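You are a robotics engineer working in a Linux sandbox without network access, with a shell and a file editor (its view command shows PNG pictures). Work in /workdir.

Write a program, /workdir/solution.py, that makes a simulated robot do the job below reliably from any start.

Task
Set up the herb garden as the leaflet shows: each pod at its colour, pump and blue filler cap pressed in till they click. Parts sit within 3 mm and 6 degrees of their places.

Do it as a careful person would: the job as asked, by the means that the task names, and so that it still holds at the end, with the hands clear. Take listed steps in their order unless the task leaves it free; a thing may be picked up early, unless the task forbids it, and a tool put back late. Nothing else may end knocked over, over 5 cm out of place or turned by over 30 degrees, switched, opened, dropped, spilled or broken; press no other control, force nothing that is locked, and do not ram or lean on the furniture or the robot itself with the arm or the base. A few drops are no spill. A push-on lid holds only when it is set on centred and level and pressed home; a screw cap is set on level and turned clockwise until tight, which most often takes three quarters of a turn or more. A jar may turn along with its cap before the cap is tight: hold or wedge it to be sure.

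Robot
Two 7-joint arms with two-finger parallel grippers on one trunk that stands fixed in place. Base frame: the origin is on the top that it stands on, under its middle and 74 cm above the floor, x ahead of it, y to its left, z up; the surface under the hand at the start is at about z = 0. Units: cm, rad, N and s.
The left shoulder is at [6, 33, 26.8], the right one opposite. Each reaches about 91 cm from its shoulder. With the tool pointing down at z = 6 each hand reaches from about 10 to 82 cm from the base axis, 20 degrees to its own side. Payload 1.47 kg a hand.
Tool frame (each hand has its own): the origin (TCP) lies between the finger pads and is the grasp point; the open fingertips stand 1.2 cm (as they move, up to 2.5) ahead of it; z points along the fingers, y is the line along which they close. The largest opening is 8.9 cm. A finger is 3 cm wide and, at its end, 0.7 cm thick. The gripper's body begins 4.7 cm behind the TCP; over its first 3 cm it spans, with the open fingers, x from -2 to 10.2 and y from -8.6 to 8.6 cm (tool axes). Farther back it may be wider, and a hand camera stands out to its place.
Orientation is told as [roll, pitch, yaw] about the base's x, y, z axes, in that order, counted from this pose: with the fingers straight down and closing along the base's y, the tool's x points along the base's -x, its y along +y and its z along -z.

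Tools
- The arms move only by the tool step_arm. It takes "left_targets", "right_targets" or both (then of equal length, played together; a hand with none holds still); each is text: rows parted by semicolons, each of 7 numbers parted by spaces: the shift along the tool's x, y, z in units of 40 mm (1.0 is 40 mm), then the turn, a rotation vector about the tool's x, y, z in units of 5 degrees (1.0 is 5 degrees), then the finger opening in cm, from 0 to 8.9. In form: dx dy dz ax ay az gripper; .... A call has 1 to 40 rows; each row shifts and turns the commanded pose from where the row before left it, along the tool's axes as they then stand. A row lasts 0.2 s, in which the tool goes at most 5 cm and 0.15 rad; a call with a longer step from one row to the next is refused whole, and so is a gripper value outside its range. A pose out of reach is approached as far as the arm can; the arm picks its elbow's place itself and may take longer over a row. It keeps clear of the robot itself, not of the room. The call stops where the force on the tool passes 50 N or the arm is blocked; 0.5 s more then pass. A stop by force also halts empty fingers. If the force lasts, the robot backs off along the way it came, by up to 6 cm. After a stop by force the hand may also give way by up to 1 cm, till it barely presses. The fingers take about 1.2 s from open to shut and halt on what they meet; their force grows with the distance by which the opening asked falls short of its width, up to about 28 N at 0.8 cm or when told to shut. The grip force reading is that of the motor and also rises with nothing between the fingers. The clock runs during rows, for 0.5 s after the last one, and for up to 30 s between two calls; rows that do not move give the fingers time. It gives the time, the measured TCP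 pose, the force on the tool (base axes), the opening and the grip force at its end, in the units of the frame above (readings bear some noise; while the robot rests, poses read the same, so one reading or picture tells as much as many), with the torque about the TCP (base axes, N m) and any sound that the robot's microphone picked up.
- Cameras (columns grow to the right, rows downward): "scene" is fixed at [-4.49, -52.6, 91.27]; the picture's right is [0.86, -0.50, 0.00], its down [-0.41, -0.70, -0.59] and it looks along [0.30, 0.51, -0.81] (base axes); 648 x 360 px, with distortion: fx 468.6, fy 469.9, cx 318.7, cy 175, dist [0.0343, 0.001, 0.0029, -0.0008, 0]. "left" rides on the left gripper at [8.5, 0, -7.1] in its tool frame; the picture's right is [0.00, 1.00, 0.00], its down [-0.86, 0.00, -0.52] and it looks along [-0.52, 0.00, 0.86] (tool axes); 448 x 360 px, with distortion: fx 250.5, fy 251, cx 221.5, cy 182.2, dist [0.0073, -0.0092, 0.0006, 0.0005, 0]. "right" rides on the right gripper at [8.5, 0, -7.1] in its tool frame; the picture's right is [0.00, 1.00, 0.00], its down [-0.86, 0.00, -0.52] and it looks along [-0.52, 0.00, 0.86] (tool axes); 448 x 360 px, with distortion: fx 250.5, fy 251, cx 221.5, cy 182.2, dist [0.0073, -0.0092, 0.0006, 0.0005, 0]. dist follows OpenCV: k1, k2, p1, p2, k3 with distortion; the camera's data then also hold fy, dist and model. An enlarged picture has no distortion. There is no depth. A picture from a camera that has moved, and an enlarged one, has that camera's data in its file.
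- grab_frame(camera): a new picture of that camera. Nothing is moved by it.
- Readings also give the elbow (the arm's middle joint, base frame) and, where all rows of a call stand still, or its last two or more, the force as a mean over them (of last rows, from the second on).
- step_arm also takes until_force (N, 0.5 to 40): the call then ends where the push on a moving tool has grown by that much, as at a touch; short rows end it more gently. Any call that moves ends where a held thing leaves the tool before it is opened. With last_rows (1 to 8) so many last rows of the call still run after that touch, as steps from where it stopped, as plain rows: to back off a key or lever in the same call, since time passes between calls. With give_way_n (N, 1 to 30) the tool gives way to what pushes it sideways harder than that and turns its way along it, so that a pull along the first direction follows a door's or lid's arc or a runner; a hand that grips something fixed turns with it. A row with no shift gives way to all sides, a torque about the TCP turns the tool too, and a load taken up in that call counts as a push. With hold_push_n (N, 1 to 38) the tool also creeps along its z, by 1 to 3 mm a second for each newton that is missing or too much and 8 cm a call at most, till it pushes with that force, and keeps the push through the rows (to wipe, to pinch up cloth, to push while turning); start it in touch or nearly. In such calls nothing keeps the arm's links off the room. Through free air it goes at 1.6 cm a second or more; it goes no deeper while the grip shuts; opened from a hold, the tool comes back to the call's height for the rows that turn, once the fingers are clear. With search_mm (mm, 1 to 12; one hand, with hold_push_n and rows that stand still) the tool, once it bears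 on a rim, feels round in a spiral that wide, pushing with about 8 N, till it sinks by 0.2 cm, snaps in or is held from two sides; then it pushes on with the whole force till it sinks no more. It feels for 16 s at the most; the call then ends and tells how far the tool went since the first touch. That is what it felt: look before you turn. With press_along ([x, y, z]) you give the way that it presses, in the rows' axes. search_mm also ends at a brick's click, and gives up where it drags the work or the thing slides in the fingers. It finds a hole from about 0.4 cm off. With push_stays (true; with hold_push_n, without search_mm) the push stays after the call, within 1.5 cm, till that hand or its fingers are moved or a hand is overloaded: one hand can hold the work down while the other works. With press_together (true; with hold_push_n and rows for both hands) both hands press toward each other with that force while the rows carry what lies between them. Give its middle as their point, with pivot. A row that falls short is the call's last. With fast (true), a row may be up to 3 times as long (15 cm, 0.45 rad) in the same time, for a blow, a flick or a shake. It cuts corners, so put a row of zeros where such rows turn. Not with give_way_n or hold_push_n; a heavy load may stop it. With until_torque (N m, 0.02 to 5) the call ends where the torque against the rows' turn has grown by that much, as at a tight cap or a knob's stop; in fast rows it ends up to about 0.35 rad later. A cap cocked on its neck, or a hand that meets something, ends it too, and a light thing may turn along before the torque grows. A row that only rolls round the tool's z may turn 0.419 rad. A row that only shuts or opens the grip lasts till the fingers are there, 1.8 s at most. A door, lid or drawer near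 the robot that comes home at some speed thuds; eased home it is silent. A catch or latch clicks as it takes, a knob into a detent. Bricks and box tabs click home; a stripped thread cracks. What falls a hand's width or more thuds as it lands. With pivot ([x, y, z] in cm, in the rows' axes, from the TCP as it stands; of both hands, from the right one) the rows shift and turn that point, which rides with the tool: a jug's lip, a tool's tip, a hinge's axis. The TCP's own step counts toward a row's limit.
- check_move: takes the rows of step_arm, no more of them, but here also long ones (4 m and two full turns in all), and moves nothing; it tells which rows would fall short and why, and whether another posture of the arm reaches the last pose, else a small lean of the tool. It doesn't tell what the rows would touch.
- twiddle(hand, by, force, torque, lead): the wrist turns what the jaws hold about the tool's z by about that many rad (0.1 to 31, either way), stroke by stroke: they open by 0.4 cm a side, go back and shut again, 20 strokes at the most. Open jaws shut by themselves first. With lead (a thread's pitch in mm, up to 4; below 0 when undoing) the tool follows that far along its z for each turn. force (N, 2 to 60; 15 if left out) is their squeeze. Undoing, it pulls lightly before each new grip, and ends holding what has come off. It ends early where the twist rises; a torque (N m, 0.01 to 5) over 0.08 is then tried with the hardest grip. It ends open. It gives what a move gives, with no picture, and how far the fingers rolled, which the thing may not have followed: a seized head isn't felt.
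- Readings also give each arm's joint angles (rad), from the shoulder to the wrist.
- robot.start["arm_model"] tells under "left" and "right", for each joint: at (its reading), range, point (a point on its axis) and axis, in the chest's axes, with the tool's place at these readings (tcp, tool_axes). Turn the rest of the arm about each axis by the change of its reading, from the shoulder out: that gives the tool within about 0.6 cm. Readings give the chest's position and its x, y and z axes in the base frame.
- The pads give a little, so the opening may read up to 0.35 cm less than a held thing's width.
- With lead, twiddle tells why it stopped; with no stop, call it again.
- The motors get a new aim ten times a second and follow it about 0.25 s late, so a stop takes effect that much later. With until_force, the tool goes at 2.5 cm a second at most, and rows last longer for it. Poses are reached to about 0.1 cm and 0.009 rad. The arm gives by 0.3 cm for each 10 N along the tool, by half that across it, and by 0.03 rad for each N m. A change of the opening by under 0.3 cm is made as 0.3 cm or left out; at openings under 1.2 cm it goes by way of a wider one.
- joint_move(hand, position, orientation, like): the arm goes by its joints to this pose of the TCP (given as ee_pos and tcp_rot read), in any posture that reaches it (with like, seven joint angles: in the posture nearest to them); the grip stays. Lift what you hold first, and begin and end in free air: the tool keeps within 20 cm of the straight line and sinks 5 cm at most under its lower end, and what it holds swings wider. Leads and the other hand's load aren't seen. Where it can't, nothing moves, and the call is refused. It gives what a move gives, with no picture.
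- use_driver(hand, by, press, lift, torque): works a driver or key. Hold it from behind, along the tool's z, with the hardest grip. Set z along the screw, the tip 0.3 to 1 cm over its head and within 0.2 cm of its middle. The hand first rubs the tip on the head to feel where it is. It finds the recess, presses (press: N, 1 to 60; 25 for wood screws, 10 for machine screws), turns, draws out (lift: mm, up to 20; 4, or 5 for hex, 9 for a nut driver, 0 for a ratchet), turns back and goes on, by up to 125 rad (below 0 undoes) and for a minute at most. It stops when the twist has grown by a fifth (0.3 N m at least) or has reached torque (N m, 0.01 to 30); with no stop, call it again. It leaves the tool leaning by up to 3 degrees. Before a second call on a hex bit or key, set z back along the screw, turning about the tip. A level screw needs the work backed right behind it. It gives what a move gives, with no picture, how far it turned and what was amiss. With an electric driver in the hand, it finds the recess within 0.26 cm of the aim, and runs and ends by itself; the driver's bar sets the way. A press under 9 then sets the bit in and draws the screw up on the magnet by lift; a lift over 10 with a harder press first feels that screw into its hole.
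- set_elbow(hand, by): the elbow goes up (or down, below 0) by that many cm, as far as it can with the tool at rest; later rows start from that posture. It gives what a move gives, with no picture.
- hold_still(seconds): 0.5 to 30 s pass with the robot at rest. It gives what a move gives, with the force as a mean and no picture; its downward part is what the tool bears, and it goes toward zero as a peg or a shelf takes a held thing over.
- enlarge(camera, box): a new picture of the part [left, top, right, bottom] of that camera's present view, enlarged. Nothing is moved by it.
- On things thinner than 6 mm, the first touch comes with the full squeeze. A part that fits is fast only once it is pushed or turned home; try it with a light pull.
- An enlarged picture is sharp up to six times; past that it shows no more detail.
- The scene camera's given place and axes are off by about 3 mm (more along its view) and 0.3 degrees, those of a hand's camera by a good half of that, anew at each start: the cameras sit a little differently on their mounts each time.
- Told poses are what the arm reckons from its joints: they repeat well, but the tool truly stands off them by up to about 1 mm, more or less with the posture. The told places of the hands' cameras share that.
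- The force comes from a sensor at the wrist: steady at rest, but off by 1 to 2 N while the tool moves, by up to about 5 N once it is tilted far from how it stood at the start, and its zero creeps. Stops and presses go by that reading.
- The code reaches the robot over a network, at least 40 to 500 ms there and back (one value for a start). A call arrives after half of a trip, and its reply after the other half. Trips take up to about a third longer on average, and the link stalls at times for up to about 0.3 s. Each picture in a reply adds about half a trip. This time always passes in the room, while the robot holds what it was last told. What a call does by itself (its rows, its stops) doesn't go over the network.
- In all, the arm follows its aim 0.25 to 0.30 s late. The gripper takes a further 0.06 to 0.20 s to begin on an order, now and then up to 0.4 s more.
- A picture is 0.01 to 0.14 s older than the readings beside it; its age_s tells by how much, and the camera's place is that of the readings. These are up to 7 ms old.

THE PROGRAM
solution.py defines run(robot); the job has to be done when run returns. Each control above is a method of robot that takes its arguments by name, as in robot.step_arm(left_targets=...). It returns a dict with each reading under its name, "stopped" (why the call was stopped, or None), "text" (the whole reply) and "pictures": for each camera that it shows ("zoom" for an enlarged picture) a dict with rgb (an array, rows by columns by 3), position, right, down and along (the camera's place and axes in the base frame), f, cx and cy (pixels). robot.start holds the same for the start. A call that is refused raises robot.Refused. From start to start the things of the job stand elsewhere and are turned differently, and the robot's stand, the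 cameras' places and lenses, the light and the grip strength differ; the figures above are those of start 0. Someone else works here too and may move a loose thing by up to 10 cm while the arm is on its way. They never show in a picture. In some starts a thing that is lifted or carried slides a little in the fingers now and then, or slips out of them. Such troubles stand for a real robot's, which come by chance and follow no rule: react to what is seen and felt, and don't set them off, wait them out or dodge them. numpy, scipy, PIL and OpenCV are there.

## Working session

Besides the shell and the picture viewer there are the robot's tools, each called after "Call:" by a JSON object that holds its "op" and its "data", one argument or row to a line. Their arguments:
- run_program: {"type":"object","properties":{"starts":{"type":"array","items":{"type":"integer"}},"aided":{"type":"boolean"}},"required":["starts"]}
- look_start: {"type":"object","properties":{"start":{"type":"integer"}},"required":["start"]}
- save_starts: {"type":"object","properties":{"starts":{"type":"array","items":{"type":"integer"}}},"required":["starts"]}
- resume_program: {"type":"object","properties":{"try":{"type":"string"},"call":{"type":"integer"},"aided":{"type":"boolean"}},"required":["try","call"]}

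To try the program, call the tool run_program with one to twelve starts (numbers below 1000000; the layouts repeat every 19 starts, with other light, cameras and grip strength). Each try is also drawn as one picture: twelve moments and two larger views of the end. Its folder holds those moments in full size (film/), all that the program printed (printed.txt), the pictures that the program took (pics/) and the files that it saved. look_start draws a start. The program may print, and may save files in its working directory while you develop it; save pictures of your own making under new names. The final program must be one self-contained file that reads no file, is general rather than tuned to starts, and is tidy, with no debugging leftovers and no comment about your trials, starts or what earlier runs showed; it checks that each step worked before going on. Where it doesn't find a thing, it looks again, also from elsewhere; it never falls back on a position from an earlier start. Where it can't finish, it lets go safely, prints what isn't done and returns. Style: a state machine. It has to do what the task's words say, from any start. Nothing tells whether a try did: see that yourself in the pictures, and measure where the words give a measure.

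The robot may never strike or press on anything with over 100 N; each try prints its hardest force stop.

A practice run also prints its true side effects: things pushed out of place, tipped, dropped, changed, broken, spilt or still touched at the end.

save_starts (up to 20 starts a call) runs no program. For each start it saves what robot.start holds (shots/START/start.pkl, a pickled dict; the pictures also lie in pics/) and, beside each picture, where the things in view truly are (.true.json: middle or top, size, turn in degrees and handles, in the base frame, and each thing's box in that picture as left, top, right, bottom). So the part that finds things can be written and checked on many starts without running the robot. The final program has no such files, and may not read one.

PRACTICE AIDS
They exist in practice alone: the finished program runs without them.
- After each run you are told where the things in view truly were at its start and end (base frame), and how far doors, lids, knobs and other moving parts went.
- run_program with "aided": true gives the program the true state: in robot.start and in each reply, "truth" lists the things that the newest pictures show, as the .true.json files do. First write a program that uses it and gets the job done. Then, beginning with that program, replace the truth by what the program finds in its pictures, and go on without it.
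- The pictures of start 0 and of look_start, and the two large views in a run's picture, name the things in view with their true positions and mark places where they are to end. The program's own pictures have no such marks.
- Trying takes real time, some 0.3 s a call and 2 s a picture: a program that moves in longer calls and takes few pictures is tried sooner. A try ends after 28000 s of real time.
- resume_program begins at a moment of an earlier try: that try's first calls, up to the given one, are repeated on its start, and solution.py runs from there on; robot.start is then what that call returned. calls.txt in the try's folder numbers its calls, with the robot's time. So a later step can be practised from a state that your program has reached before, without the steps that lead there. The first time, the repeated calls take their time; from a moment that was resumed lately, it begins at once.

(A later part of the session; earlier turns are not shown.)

```bash
cd /workdir/dev; cat src/e_things.py
```

```text
# ---------------------------------------------------------------- the things and where they are

SURE = 0.3
LIKELY = 0.17
LYING = [turn(axis * np.pi / 2) for axis in circle(1, 0, 4)]

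Target = collections.namedtuple("Target", "pose cost")


class Thing:
    """Something on the table: how it looks, how it may rest, and where it was last seen."""

    def __init__(self, name, shape, cues, rests=(), falls=(), turns=1, perch=0.0, hold=None):
        """cues: colours, with the sizes of their spots. rests, falls: the tilts (degrees about x and y) at which
        it may be found as laid out and after a fall. turns: in how many ways it looks alike, 0 if it is round.
        perch: about how high it is propped up. hold: the middle of the pads' contact, how far the fingertips
        reach past that, and its widths along y and x."""
        self.name, self.shape, self.cues, self.turns, self.perch, self.hold = name, shape, cues, turns, perch, hold
        self.rests, self.falls = ([Rotation.from_euler("xy", angles, degrees=True).as_matrix() for angles in group]
                                  for group in ([(0, 0), *rests], falls))
        self.middle = (shape.skin.min(0) + shape.skin.max(0)) / 2
        self.radius = np.linalg.norm(shape.skin - self.middle, axis=1).max()
        self.pose, self.lost_at, self.not_at, self.failures = None, None, [], 0
        self.placed = self.upset = False

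    def lose(self):
        self.lost_at, self.pose, self.upset = self.centre(), None, True

    def centre(self):
        return carry(self.pose, self.middle)

    def box(self):
        return carry(self.pose, corners(self.shape.skin))

    def attitudes(self):
        """The ways it may be turned at rest."""
        count = int(2 * np.pi * self.radius / max(1.2 * self.shape.step, 0.8))
        for rest in self.rests + self.falls * self.upset:
            alike = 1 if abs(rest[2, 2]) < 0.999 else self.turns or count
            for yaw in np.arange(0, count / alike) * 2 * np.pi / count:
                yield turn(UP * yaw) @ rest

    def resting(self, axes, view, pixel, floor):
        """The pose in which it rests on the floor with its upper part at the pixel."""
        levels = (self.shape.skin - self.middle) @ axes[2]
        z = floor + self.perch - levels.min()
        middle = view.point_at(pixel, z + 0.6 * levels.max())
        return frame([*middle[:2], z] - axes @ self.middle, axes)

    def turned(self, pose, axes):
        """The pose, turned about the thing's middle."""
        middle = carry(pose, self.middle)
        return frame(middle, axes) @ shifted(pose, -middle)

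    def oddness(self, pose):
        """How far (rad) a pose is from every way in which the thing can rest."""
        return min(abs(tilt_of(pose) - tilt_of(rest)) for rest in self.rests + self.falls)

    def doubt(self, level=False):
        """How far a fit may take it from a rough pose."""
        lean = 0.001 if level or not self.perch else 0.2 / max(self.radius - 3, 1)
        return 0.5, 0.5, 0.5 if self.perch else 0.002, lean, lean, 0.15

    def merit(self, pose, views):
        """How well the views bear out the thing at this pose, from 0 to 1."""
        edges, colours = rate(self.shape, pose, views)
        alike = np.concatenate([colour_around(self.shape, pose, view, next(iter(self.cues))) for view in views])
        return edges * (0.3 + 0.7 * colours) * (1 - 0.6 * alike.sum() / max(len(alike), 1))

    def fit(self, poses, views):
        """The best of the fits from the poses, with its merit."""
        spreads = (0.6, 0.3, 0.15, 0.07) if self.radius > 10 else (0.3, 0.15, 0.07)
        fits = [refine(self.shape, pose, views, self.doubt(), spreads=spreads) for pose in poses]
        merits = [self.merit(pose, views) * np.interp(self.oddness(pose), (0.3, 0.6), (1, 0.6)) for pose in fits]
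        return best(zip(merits, fits))

    def settle(self, pose, views):
        """Take the closest fit near the pose; what is nearly upright stands upright."""
        pose = refine(self.shape, pose, views, self.doubt(), spreads=(0.1, 0.06, 0.04))
        if tilt_of(pose) < 0.3 / self.radius:
            pose = self.turned(pose, turn_between(pose[:3, 2], UP))
            pose = refine(self.shape, pose, views, self.doubt(level=True), spreads=(0.1, 0.06, 0.04))
        self.pose = pose

    def candidates(self, view, pixels, floor):
        """Poses in which it may be resting at the pixels, the likeliest first."""
        found = []
        for pixel in pixels:
            poses = [self.resting(axes, view, pixel, floor) for axes in self.attitudes()]
            poses = match(self.shape, poses, view, 0.9 * self.radius, 3)
            if self.radius > 6:
                swings = [turn(UP * shift / self.radius) for shift in np.arange(-1.5, 1.6, 0.5)]
                poses = [match(self.shape, [self.turned(pose, swing) for swing in swings], view, 3, 1)[0]
                         for pose in [*poses[:2], poses[0] @ upright((0, 0, 0), np.pi)]]
            found.append(self.fit(poses, [view]))
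        return [pose for _, pose in sorted(found, key=lambda pair: -pair[0])]


def best(pairs):
    return max(pairs, key=lambda pair: pair[0], default=(0, None))


def on_table(points):
    return (points[..., 0] > 2) & (points[..., 0] < 75) & (np.abs(points[..., 1]) < 68)


def spots(view, colour, size, z):
    """Pixels where the colour stands out over about size cm in free places at height z, the clearest first."""
    small = view.reduced(size / 8 * view.focal / (view.eye[2] - z))
    like = small.colour(colour).copy()
    rows, columns = np.nonzero(like > 0.05)
    points = small.point_at(np.c_[columns, rows], z)
    like[rows, columns] *= on_table(points) & view.shows(points)
    like = cv2.GaussianBlur(like, (0, 0), 2.5) - 0.9 * cv2.GaussianBlur(like, (0, 0), 7)
    rows, columns = np.nonzero((like >= cv2.dilate(like, np.ones((7, 7)))) & (like > 0.05))
    order = np.argsort(-like[rows, columns])[:4 if size > 6 else 5]
    return view.project(small.point_at(np.c_[columns, rows][order], z))[0]


def leaflet_poses(views):
    """The leaflet faces the robot from behind the work: white above its lower edge, table before and beside it."""
    sheet = carry(LEAFLET_LEAN, grid(np.linspace(-20, 20, 11), (0.5, 8.8), 0))
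    around = np.vstack([grid(-1, np.linspace(-20, 20, 11), 0), carry(LEAFLET_LEAN, grid((-22, 22), (1, 4, 7, 10), 0))])
    places, found = grid(np.arange(36, 72, 0.7), np.arange(-36, 36, 1.0), 0), []
    for yaw in np.arange(-0.5, 0.5, 0.04):
        score = 0
        for view in views:
            for points, sign in ((sheet, 1), (around, -1)):
                pixels, _ = view.project(places[:, None] + points @ turn(UP * yaw).T)
                score = score + sign * sample(view.colour("white"), pixels).mean(1)
        found.append((score.max(), upright(places[score.argmax()], yaw)))
    return [pose for _, pose in sorted(found, key=lambda pair: -pair[0])[:3]]


class World:
    """Everything on the table, as far as it has been seen."""

    def __init__(self, bases):
        self.stand = stand_shape(bases)
        self.table = Shape(50).box((-50, 150), span(150), (-10, 0))
        self.leaflet = Thing("leaflet", leaflet_shape(), {"white": 0})
        self.tank = Thing("tank", tank_shape(), {"white": 14})
        self.pod_board = Thing("pod board", pod_board_shape(), {"board": 0})
        self.lamp_board = Thing("lamp board", lamp_board_shape(), {"board": 0})
        self.deck = Thing("deck", deck_shape(), {"grey": 12}, perch=1.0, hold=((0, HANDLE_Y, 1.7), 0.8, (1.2,)))
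        self.hood = Thing("hood", hood_shape(), {"white": 9}, perch=1.2, hold=((0, 0, 2.3), 0.45, (2.2,)))
        self.post = Thing("post", post_shape(), {"grey": 4}, [], [(90, 0), (0, 90)], 2, 0.6, ((0, 0, 9.8), 1.2, (1.8, 2.8)))
        self.pump = Thing("pump", pump_shape(), {"grey": 4.5, "blue": 1.2}, [(90, 0), (76, 0), (104, 0), (90, 14), (90, -14)],
                          [(0, 90)], 2, 0.6, ((0, 0, 2.6), 0.6, (2.8, 4.0)))
        self.cap = Thing("cap", cap_shape(), {"blue": 2.8}, [(45, 0), (90, 0)], [(180, 0)], 0, 0.5, ((0, 0, 1.35), 0.45, (2.8,)))
        self.pods = [Thing(colour + " pod", pod_shape(colour), {colour: 4}, [], [(72, 0), (180, 0)], 0, 0.7,
                           ((0, 0, 3.3), 0.3, (4.0,))) for colour in HOLES]
        self.cones = [Thing("cone", cone_shape(), {"peat": 2.6}, [], [(85, 0), (180, 0)], 0, 0.7, ((0, 0, 4.0), 0.5, (2.3,)))
                      for _ in HOLES]
        self.domes = [Thing("dome", dome_shape(), {"glass": 4}, [(17, 0)], [(90, 0), (180, 0)], 0, 0.6, ((0, 0, 1.3), 0.6, (3.95,)))
                      for _ in HOLES]
        self.things = [self.tank, self.leaflet, self.deck, self.hood, self.lamp_board, *self.pods, self.pod_board,
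                       self.cap, self.pump, self.post, *self.cones, *self.domes]
        self.tank.placed = True
        self.overviews = []

    def around(self, *but):
        """All known solids but those of the given things."""
        shape = Shape().fill(self.stand)
        for thing in self.things:
            if thing.pose is not None and thing not in but:
                shape.fill(thing.shape, thing.pose)
        return shape

    def obstacles(self, *but):
        return self.around(*but).fill(self.table)

    def block(self, views, *but):
        others = self.around(*but)
        for view in views:
            view.blockers = Shape().fill(others).fill(view.hand)

    def hints(self, thing, views):
        """Where a thing is to be expected from those that it holds or is held by."""
        if thing is self.leaflet:
            return leaflet_poses(views)
        if thing is self.post and self.lamp_board.pose is not None:
            return [self.lamp_board.pose @ frame(POST_HOLDER)]
        if thing is self.lamp_board:
            return [upright(carry(part.pose, offset) * [1, 1, 0], split(part.pose[:3, :3])[0])
                    for part, offset in ((self.hood, HOOD_TO_BOARD), (self.deck, DECK_TO_BOARD)) if part.pose is not None]
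        if thing is self.pod_board:
            pairs = [(x, pod.centre()) for x, pod in zip(POD_HOLDERS, self.pods) if pod.pose is not None]
            return [upright(a * [1, 1, 0], np.arctan2(*(b - a)[1::-1])) @ frame([-x, -POD_ROW, 0])
                    for (x, a), (_, b) in itertools.combinations(pairs, 2)]
        return []

    def plausible(self, thing, pose, views):
        """How far to trust a find: it has to be well in view, to rest on something and to take no other's room."""
        shown = min(1.0, max(share_shown(thing.shape, pose, view) for view in views) / 0.6)
        if thing.pose is None and any(np.linalg.norm((carry(pose, thing.middle) - place)[:2]) < 1.5 for place in thing.not_at):
            shown *= 0.5
        if thing.hold is None or thing.placed:
            return shown if thing is not self.leaflet else 1.0
        skin = carry(pose, thing.shape.skin)
        supported = -1.0 < skin[:, 2].min() < 2.0 or len(self.around(thing).distances(skin, 0.8))
        core = thing.middle + np.outer(np.linspace(-0.4, 0.4, 25), UP * np.ptp(thing.shape.skin[:, 2]))
        others = self.around(thing, self.pod_board, self.lamp_board, *self.pods * (thing in self.cones + self.domes))
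        crowded = len(others.distances(carry(pose, core), -0.1))
        return shown * (1.0 if supported and not crowded else 0.4)

    def search(self, thing, views, floors=(0.0,), hints=(), ignore=()):
        """The likeliest pose of the thing in the views, with its merit."""
        self.block(views, thing, *ignore)
        hints = [*hints, *self.hints(thing, views)]
        hints += [match(thing.shape, [pose], view, 1.5, 1)[0] for pose in hints[:1] for view in views]
        score, pose = thing.fit(hints, views)
        found = [(score * (1.3 if any(thing.cues.values()) else 3), pose)] if hints else []
        for view, floor in itertools.product(views, floors):
            self.block([view], thing, self.pod_board, *ignore)
            pixels = [pixel for colour, size in thing.cues.items() if size
                      for pixel in spots(view, colour, size, floor + thing.perch + 1.5)]
            self.block([view], thing, *ignore)
            found += [thing.fit([pose], views) for pose in thing.candidates(view, pixels, floor)[:2]]
        return best((score * self.plausible(thing, pose, views), pose) for score, pose in found)

    def floors(self, thing):
        return (0.0, TANK_TOP) if thing.upset and self.deck.placed else (0.0,)

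    def missing(self):
        return [thing for thing in self.things if thing.pose is None]

    def find_missing(self, views, least):
        for thing in self.missing():
            score, pose = self.search(thing, views, self.floors(thing))
            if score > least:
                thing.pose = pose

    def take_stock(self, views):
        """Forget the loose things that the wide views show to be gone, and find those that are missing."""
        self.overviews = self.overviews[-2:] + views if len(views) > 1 else self.overviews + views
        for thing in self.things:
            if thing.pose is not None and thing.hold and not thing.placed:
                self.block(views, thing)
                clear = [view for view in views if share_shown(thing.shape, thing.pose, view) > 0.8]
                if clear and thing.fit([thing.pose], clear)[0] < LIKELY:
                    thing.lose()
        self.find_missing(views, SURE)

    def free_rests(self, thing, attitude, base):
        """Poses in which the thing can rest, upright or lying, on the bare table within easy reach of an arm's base."""
        places, around = grid(np.arange(14, 56, 2.0), np.arange(-44, 57, 2.0), 0), self.around(thing)
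        room = heights(around.planes, places + 0.3 * UP).max(0).min(0)
        bare, open_ground = (np.max([sample(view.colour("table"), view.project(places[:, None] + circle(radius, 0, 12))[0])
                                     for view in self.overviews], 0).mean(1) for radius in (3, 9))
        costs = ((np.linalg.norm(places - base, axis=1) - 36) / 16) ** 2 + np.abs(places[:, 1]) / 50 + 4 / np.maximum(room, 0.1)
        costs = np.where((room > 4) & (bare > 0.6), costs + 2 * (1 - open_ground), np.inf)
        targets = []
        for _ in range(8):
            place, cost = places[costs.argmin()], costs.min()
            costs[np.linalg.norm(places - place, axis=1) < 7] = np.inf
            for rest, yaw in itertools.product(LYING if attitude == "lying" else [np.eye(3)], np.arange(12) * np.pi / 6):
                axes = levelled(self.tank.pose)[:3, :3] @ turn(UP * yaw) @ rest
                pose = frame(place - axes @ thing.middle * [1, 1, 0] - UP * (thing.shape.skin @ axes[2]).min(), axes)
                if cost < np.inf and not len(around.distances(carry(pose, thing.shape.skin), 1.0)):
                    targets.append(Target(pose, cost + 0.2 * abs(wrap(yaw)) * (thing.turns == 1)))
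        return targets

    def confirm(self, thing, views):
        """Fit the thing near where it was taken to be; tell whether it is there."""
        self.block(views, thing)
        score, pose = thing.fit([thing.pose, *match(thing.shape, [thing.pose], views[-1], 1.0, 1)], views)
        if score > SURE:
            thing.settle(pose, views)
        return score > SURE

    def find_seated(self, thing, seat, view):
        """How the thing stands at its seat, or None if the view does not show it there."""
        self.block([view], thing)
        pose = refine(thing.shape, seat, [view], (0.2, 0.2, 0.05, 0.02, 0.02, 0.05))
        return pose if thing.merit(pose, [view]) > SURE else None

    def garden(self):
        """The tank with what has been put on it, and the one of these things by which it is best seen."""
        return [thing for thing in self.things if thing.placed], self.deck if self.deck.placed else self.tank

    def move_garden(self, anchor, pose):
        motion = upright([*pose[:2, 3], anchor.pose[2, 3]], split(pose[:3, :3])[0]) @ inverse(levelled(anchor.pose))
        for thing in self.garden()[0]:
            thing.pose = motion @ thing.pose

    def follow_garden(self, view, anchor):
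        """Correct the garden's place by one of its things; tell whether the view bears it out."""
        self.block([view], anchor)
        doubt = (0.3, 0.3, 0.002, 0.001, 0.001, 0.02)
        fits = [refine(anchor.shape, pose, [view], doubt) for pose in (anchor.pose, *match(anchor.shape, [anchor.pose], view, 1.5, 1))]
        score, pose = best((anchor.merit(pose, [view]) * weight, pose) for pose, weight in zip(fits, (1.1, 1.0)))
        if score > SURE:
            self.move_garden(anchor, pose)
        return score > SURE

    def adjust_garden(self, view, anchor):
        """Correct the garden's place a little, by as much of one of its things as a narrow view shows."""
        self.block([view], anchor)
        fits = [refine(anchor.shape, shifted(anchor.pose, shift), [view], (0.15, 0.15, 0.002, 0.001, 0.001, 0.004),
                       spreads=(0.15, 0.1, 0.06, 0.04, 0.03)) for shift in (0, *circle(0.3, 0, 4))]
        score, pose = best((rate(anchor.shape, pose, [view])[0] * (1 - 0.3 * apart(pose, anchor.pose)[0]), pose) for pose in fits)
        if score > SURE:
            self.move_garden(anchor, pose)

    def find_garden(self, view):
        """Find the garden anywhere in the view; tell whether it is there."""
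        things, anchor = self.garden()
        score, pose = self.search(anchor, [view], [anchor.pose[2, 3] - anchor.perch - 0.7 * (anchor is self.deck)],
                                  [anchor.pose], things)
        if score > LIKELY:
            self.move_garden(anchor, pose)
        return score > LIKELY and self.follow_garden(view, anchor)
```

```bash
cd /workdir/dev; cat src/f_plan.py
```

```text
# ---------------------------------------------------------------- finding a way for a hand

HOVER = 7.0
CRUISE = 13.0
SHOULDER = 26.8
FINGER_PLAYS = (1.6, 0.9, 0.55, 0.3)

Grip = collections.namedtuple("Grip", "pose width cost")


class Slipped(Trouble):
    """The hand has lost what it held."""


def cheapest_first(options, quick_cost, slow_cost, count):
    """Costs with their options, in rising order; the slow part of a cost is only worked out where it matters."""
    heap = [(quick_cost(option), False, k, option) for k, option in enumerate(options)]
    heapq.heapify(heap)
    while count and heap and heap[0][0] < np.inf:
        cost, whole, k, option = heapq.heappop(heap)
        if whole:
            count -= 1
            yield cost, option
        else:
            heapq.heappush(heap, (cost + slow_cost(option), True, k, option))


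def crowding(obstacles, points):
    """A cost that grows as the points come near the obstacles and is infinite where they touch."""
    gaps = obstacles.distances(points, 1.5)
    return np.inf if (gaps < 0.08).any() else 0.12 * (1 / gaps - 1 / 1.5).sum()


def drawn_back(pose, distance=HOVER):
    return pose @ frame([0, 0, -distance])


def lifted(pose, skin, height):
    """The pose, raised as far as needed for all of the skin to be above the height."""
    return shifted(pose, UP * max(height - carry(pose, skin)[:, 2].min(), 0))


def grips_on(part):
    """The ways to hold a part as it lies, with the pads level and the fingers from above."""
    point, bite, widths = part.hold
    if part.turns:
        sides = [(k * np.pi / 2, widths[k % 2]) for k in range(4) if k % 2 < len(widths)]
    else:
        level = np.arctan2(part.pose[2, 1], part.pose[2, 0])
        sides = [(level + k * np.pi / 12, widths[0]) for k in range(24)]
    for (yaw, width), pitch in itertools.product(sides, np.radians(np.arange(-135, 136, 15))):
        axes = tool_axes(yaw, pitch)
        _, closing, pointing = part.pose[2, :3] @ axes
        if abs(closing) < 0.45 and pointing < -0.36:
            for across, back in itertools.product((0, -0.35, 0.35, -0.7, 0.7) if pitch else (0,), (0, 0.5, 1) if pitch else (0,)):
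                pose = frame(point, axes) @ frame([across, 0, bite * (1 - back) - finger_tip(width)])
                yield Grip(pose, width, 1.5 * pitch ** 2 + 0.5 * abs(across) + 0.5 * back + closing ** 2)


class Hand(Arm):
    """An arm with its camera, which finds its way among the things on the table."""

    def __init__(self, robot, side, world):
        super().__init__(robot, side)
        self.world, self.eye = world, Eye(self)
        self.load = self.grip = None
        self.failed_at = []

    def send(self, rows, **options):
        reply = super().send(rows, **options)
        if self.load:
            self.load.pose = self.pose @ inverse(self.grip.pose)
            if self.gap < self.grip.width - 0.6:
                raise Slipped(f"the {self.load.name} slipped out of the fingers")
        return reply

    def skin(self, part=None, grip=None):
        """Points on the hand and on the part that it holds, in the tool's frame."""
        held = [carry(inverse(grip.pose), part.shape.skin)] if part else []
        return np.vstack([hand_skin(6.0 if part else round(self.opening, 1)), *held])

    def strain(self, pose):
        """How awkward a pose is for the arm; those near one at which it has failed count as awkward."""
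        lean, twist = np.arccos(np.clip(-pose[2, 2], -1, 1)), abs(self.twist(pose))
        wrist = carry(pose, [0, 0, -24])
        radius = np.linalg.norm((wrist - self.base)[:2])
        stretch = np.hypot(radius - 7.6, wrist[2] - SHOULDER)
        if lean > 1.2 or radius < 14 or not 11 < stretch < 64:
            return np.inf
        excess = np.maximum([1.2 * (twist - 1.8), (15 - stretch) / 2.5, (stretch - 52) / 5, (20 - radius) / 3,
                             8 * (-1.2 - self.outward * self.bearing(wrist))], 0)
        repeats = sum(distance < 6 and angle < 0.7 for distance, angle in (apart(pose, old) for old in self.failed_at))
        return lean ** 2 + excess @ excess + repeats

    def room(self, pose, width, obstacles):
        """The cost of standing at a pose with the fingers just clear of a part, and their best opening there."""
        costs = [crowding(obstacles, carry(pose, hand_skin(round(width + play, 1)))) for play in FINGER_PLAYS]
        opening = round(width + FINGER_PLAYS[np.argmin(costs)], 1)
        if min(costs) == np.inf or any(crowding(obstacles, carry(drawn_back(pose, distance), hand_skin(opening))) == np.inf
                                       for distance in (HOVER / 3, HOVER)):
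            return np.inf, opening
        return min(costs), opening

    def make_room(self, pose, width):
        """Choose the opening that suits a pose; tell whether there is room for the fingers there."""
        cost, self.opening = self.room(pose, width, self.world.obstacles())
        return cost < np.inf

    def route(self, start, goal, skin, obstacles):
        """A way straight up, across at the lowest height that is clear, and straight down."""
        levels = (29,) if self.world.leaflet.pose is None else (CRUISE, 17, 22, 29) if self.load else (17, 22, 29)
        for height in levels:
            first = lifted(start, skin, height)
            across = [lifted(pose, skin, height) for pose in self.swing(first, lifted(goal, skin, height))]
            if not any(len(obstacles.distances(carry(pose, skin) + leeway, 1.2)) for pose in across for leeway in circle(2.5, 0, 4)):
                break
        return [first, *across]

    def way_to(self, goal):
        return self.route(self.pose, goal, self.skin(self.load, self.grip), self.world.obstacles(self.load))

    def travel(self, goal):
        first, *across = self.way_to(goal)
        self.go([first, first, *across, across[-1], across[-1], goal], 3.5)

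    def park(self):
        position = np.array([24, 52 * self.outward, 33])
        goal = frame(position, tool_axes(self.bearing(position) + np.pi - 1.5 * self.outward))
        if apart(self.pose, goal)[0] > 3:
            self.travel(goal)

    def look_at(self, point, distance, yaw=None, but=None):
        """Bring the camera over a point: with a clear sight of it, from about the distance, turned by about the yaw."""
        obstacles, others, mount = self.world.obstacles(self.load), self.world.around(but, self.load), self.eye.mount
        if not self.load:
            self.opening = OPEN
        views = []
        for farther, heading, pitch in itertools.product((0, 6, 12), np.arange(16) * np.pi / 8, (0.54, 0.27, 0, -0.3)):
            pose = frame(point, tool_axes(heading + (yaw or 0), pitch)) @ frame(-carry(mount, [0, 0, distance + farther]))
            turning = 0.15 * apart(pose, self.pose)[1] if yaw is None else 4 * abs(wrap(heading))
            views.append(Target(pose, farther / 10 + turning + (2 if yaw is None else 12) * (0.54 - pitch)))

        def hindrance(view):
            hidden = others.hides(point + circle(1.5, 1, 8), carry(view.pose, mount[:3, 3]), 0)
            return np.inf if len(obstacles.distances(carry(view.pose, self.skin(self.load, self.grip)), 2)) else 3 * hidden.mean()

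        for _, view in cheapest_first(views, lambda view: view.cost + self.strain(view.pose), hindrance, 12):
            if self.reaches([*self.way_to(view.pose), view.pose]):
                return self.travel(view.pose)
        raise Trouble(f"the {self.side} hand cannot bring its camera there")

    def rests_for(self, part, attitude):
        """Free places for the part, dearer the harder it is to take it from there and bring it upright to its seat."""
        obstacles, targets = self.world.around(part), []
        regrips = [frame(part.hold[0], tool_axes(k * np.pi / 2, pitch)) @ frame([0, 0, -2.5])
                   for k in range(4) for pitch in ((-0.8, 0.8) if attitude == "lying" else (0,))]
        for pose, cost in self.world.free_rests(part, attitude, self.base):
            level = [pose @ regrip for regrip in regrips if abs((pose @ regrip)[2, 1]) < 0.2]
            for effort, _ in cheapest_first(level, self.strain, lambda tool: crowding(obstacles, carry(tool, hand_skin(6.0))), 1):
                targets.append(Target(pose, cost + effort))
        return targets

    def good_targets(self, part, grip, targets, count):
        """The targets at which the part can be let go from this grip, with their costs, the best first."""
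        obstacles = self.world.obstacles(part)

        def room(target):
            around = Shape().fill(obstacles).fill(part.shape, target.pose)
            return self.room(target.pose @ grip.pose, grip.width, around)[0]

        def ease(target):
            release = target.pose @ grip.pose
            above_table = (hand_skin(round(grip.width, 1)) @ release[2, :3]).min() + release[2, 3] > 0
            return target.cost + self.strain(release) if above_table else np.inf

        return cheapest_first(targets, ease, room, count)

    def way_to_release(self, start, part, grip, target):
        release = target.pose @ grip.pose
        return [*self.route(start, release, self.skin(part, grip), self.world.obstacles(part)), release, drawn_back(release)]

    def good_grips(self, part, targets, most_pitch):
        """The grips for which there is room both where the part is and at a target, with those targets, the best first."""
        obstacles, choices = self.world.obstacles(), []
        grips = [grip for grip in grips_on(part) if -grip.pose[2, 2] >= np.cos(most_pitch)]
        for cost, grip in cheapest_first(grips, lambda grip: grip.cost + self.strain(part.pose @ grip.pose),
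                                         lambda grip: self.room(part.pose @ grip.pose, grip.width, obstacles)[0], 80):
            if all(apart(grip.pose, other.pose)[1] > 0.1 for _, other, _ in choices):
                choices += [(cost + more, grip, target) for more, target in self.good_targets(part, grip, targets, 2)]
            if len(choices) >= 16:
                break
        return [choice[1:] for choice in sorted(choices, key=lambda choice: choice[0])]

    def reachable_grip(self, part, choices):
        for grip, target in choices:
            pose = part.pose @ grip.pose
            if self.reaches([*self.way_to(drawn_back(pose)), drawn_back(pose), pose, *self.way_to_release(pose, part, grip, target)]):
                return grip
        return None

    def plan_target(self, targets):
        """The best target that the arm reaches with what it holds, or None."""
        targets = [Target(pose, cost + 0.2 * apart(pose, self.load.pose)[1]) for pose, cost in targets]
        return next((target for _, target in self.good_targets(self.load, self.grip, targets, 12)
                     if self.reaches(self.way_to_release(self.pose, self.load, self.grip, target))), None)

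    def take(self, part, grip):
        """Close the fingers on the part; they bring it to their middle."""
        self.opening = 0.0
        self.send(self.rest(2))
        if abs(self.gap - grip.width) > 0.45:
            raise Trouble(f"the fingers missed the {part.name}")
        held = inverse(self.pose) @ part.pose
        held[1, 3] -= carry(held, part.hold[0])[1]
        self.load, self.grip = part, grip._replace(pose=inverse(held))

    def measure_grip(self, view):
        """See how the part sits in the fingers, in which it may have slid or swung; tell whether it could be seen."""
        part, held = self.load, inverse(self.grip.pose)
        self.world.block([view], part)
        pivot, down = carry(held, part.hold[0]), -self.pose[2, :3] * [1, 0, 1]
        doubt, fits = (0.15, 0.04, 0.1, 0.03, 0.05 if part.turns else 0.12, 0.03), []
        for slide, swing in ((0, 0), (0.4, 0), (0.8, 0), (0, -0.2), (0, 0.2)):
            guess = self.pose @ frame(pivot + slide * down, turn([0, swing, 0])) @ frame(-pivot) @ held
            pose = refine(part.shape, guess, [view], doubt, self.pose[:3, :3])
            fits.append((part.merit(pose, [view]) * (0.75 if slide or swing else 1), pose))
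        score, pose = best(fits)
        if score > LIKELY:
            part.pose, self.grip = pose, self.grip._replace(pose=inverse(pose) @ self.pose)
        return score > LIKELY

    def push(self, *forces, **options):
        """Press down with one force after the other till something clicks, then ease off; tell whether it clicked."""
        down = (-self.pose[2, :3]).tolist()
        heard = (str(self.send(self.rest(8), hold_push_n=force, press_along=down, **options).get("heard")) for force in forces)
        clicked = any("snap" in sound or "click" in sound for sound in heard)
        self.send(self.rest(8), hold_push_n=2, press_along=down)
        return clicked

    def let_go(self):
        """Open the fingers no wider than there is room for, and draw them back."""
        _, opening = self.room(self.pose, self.grip.width, self.world.obstacles())
        self.load = None
        self.set_opening(max(opening, self.gap + 0.4))
        self.go([self.pose, drawn_back(self.pose)], 1.5)
```

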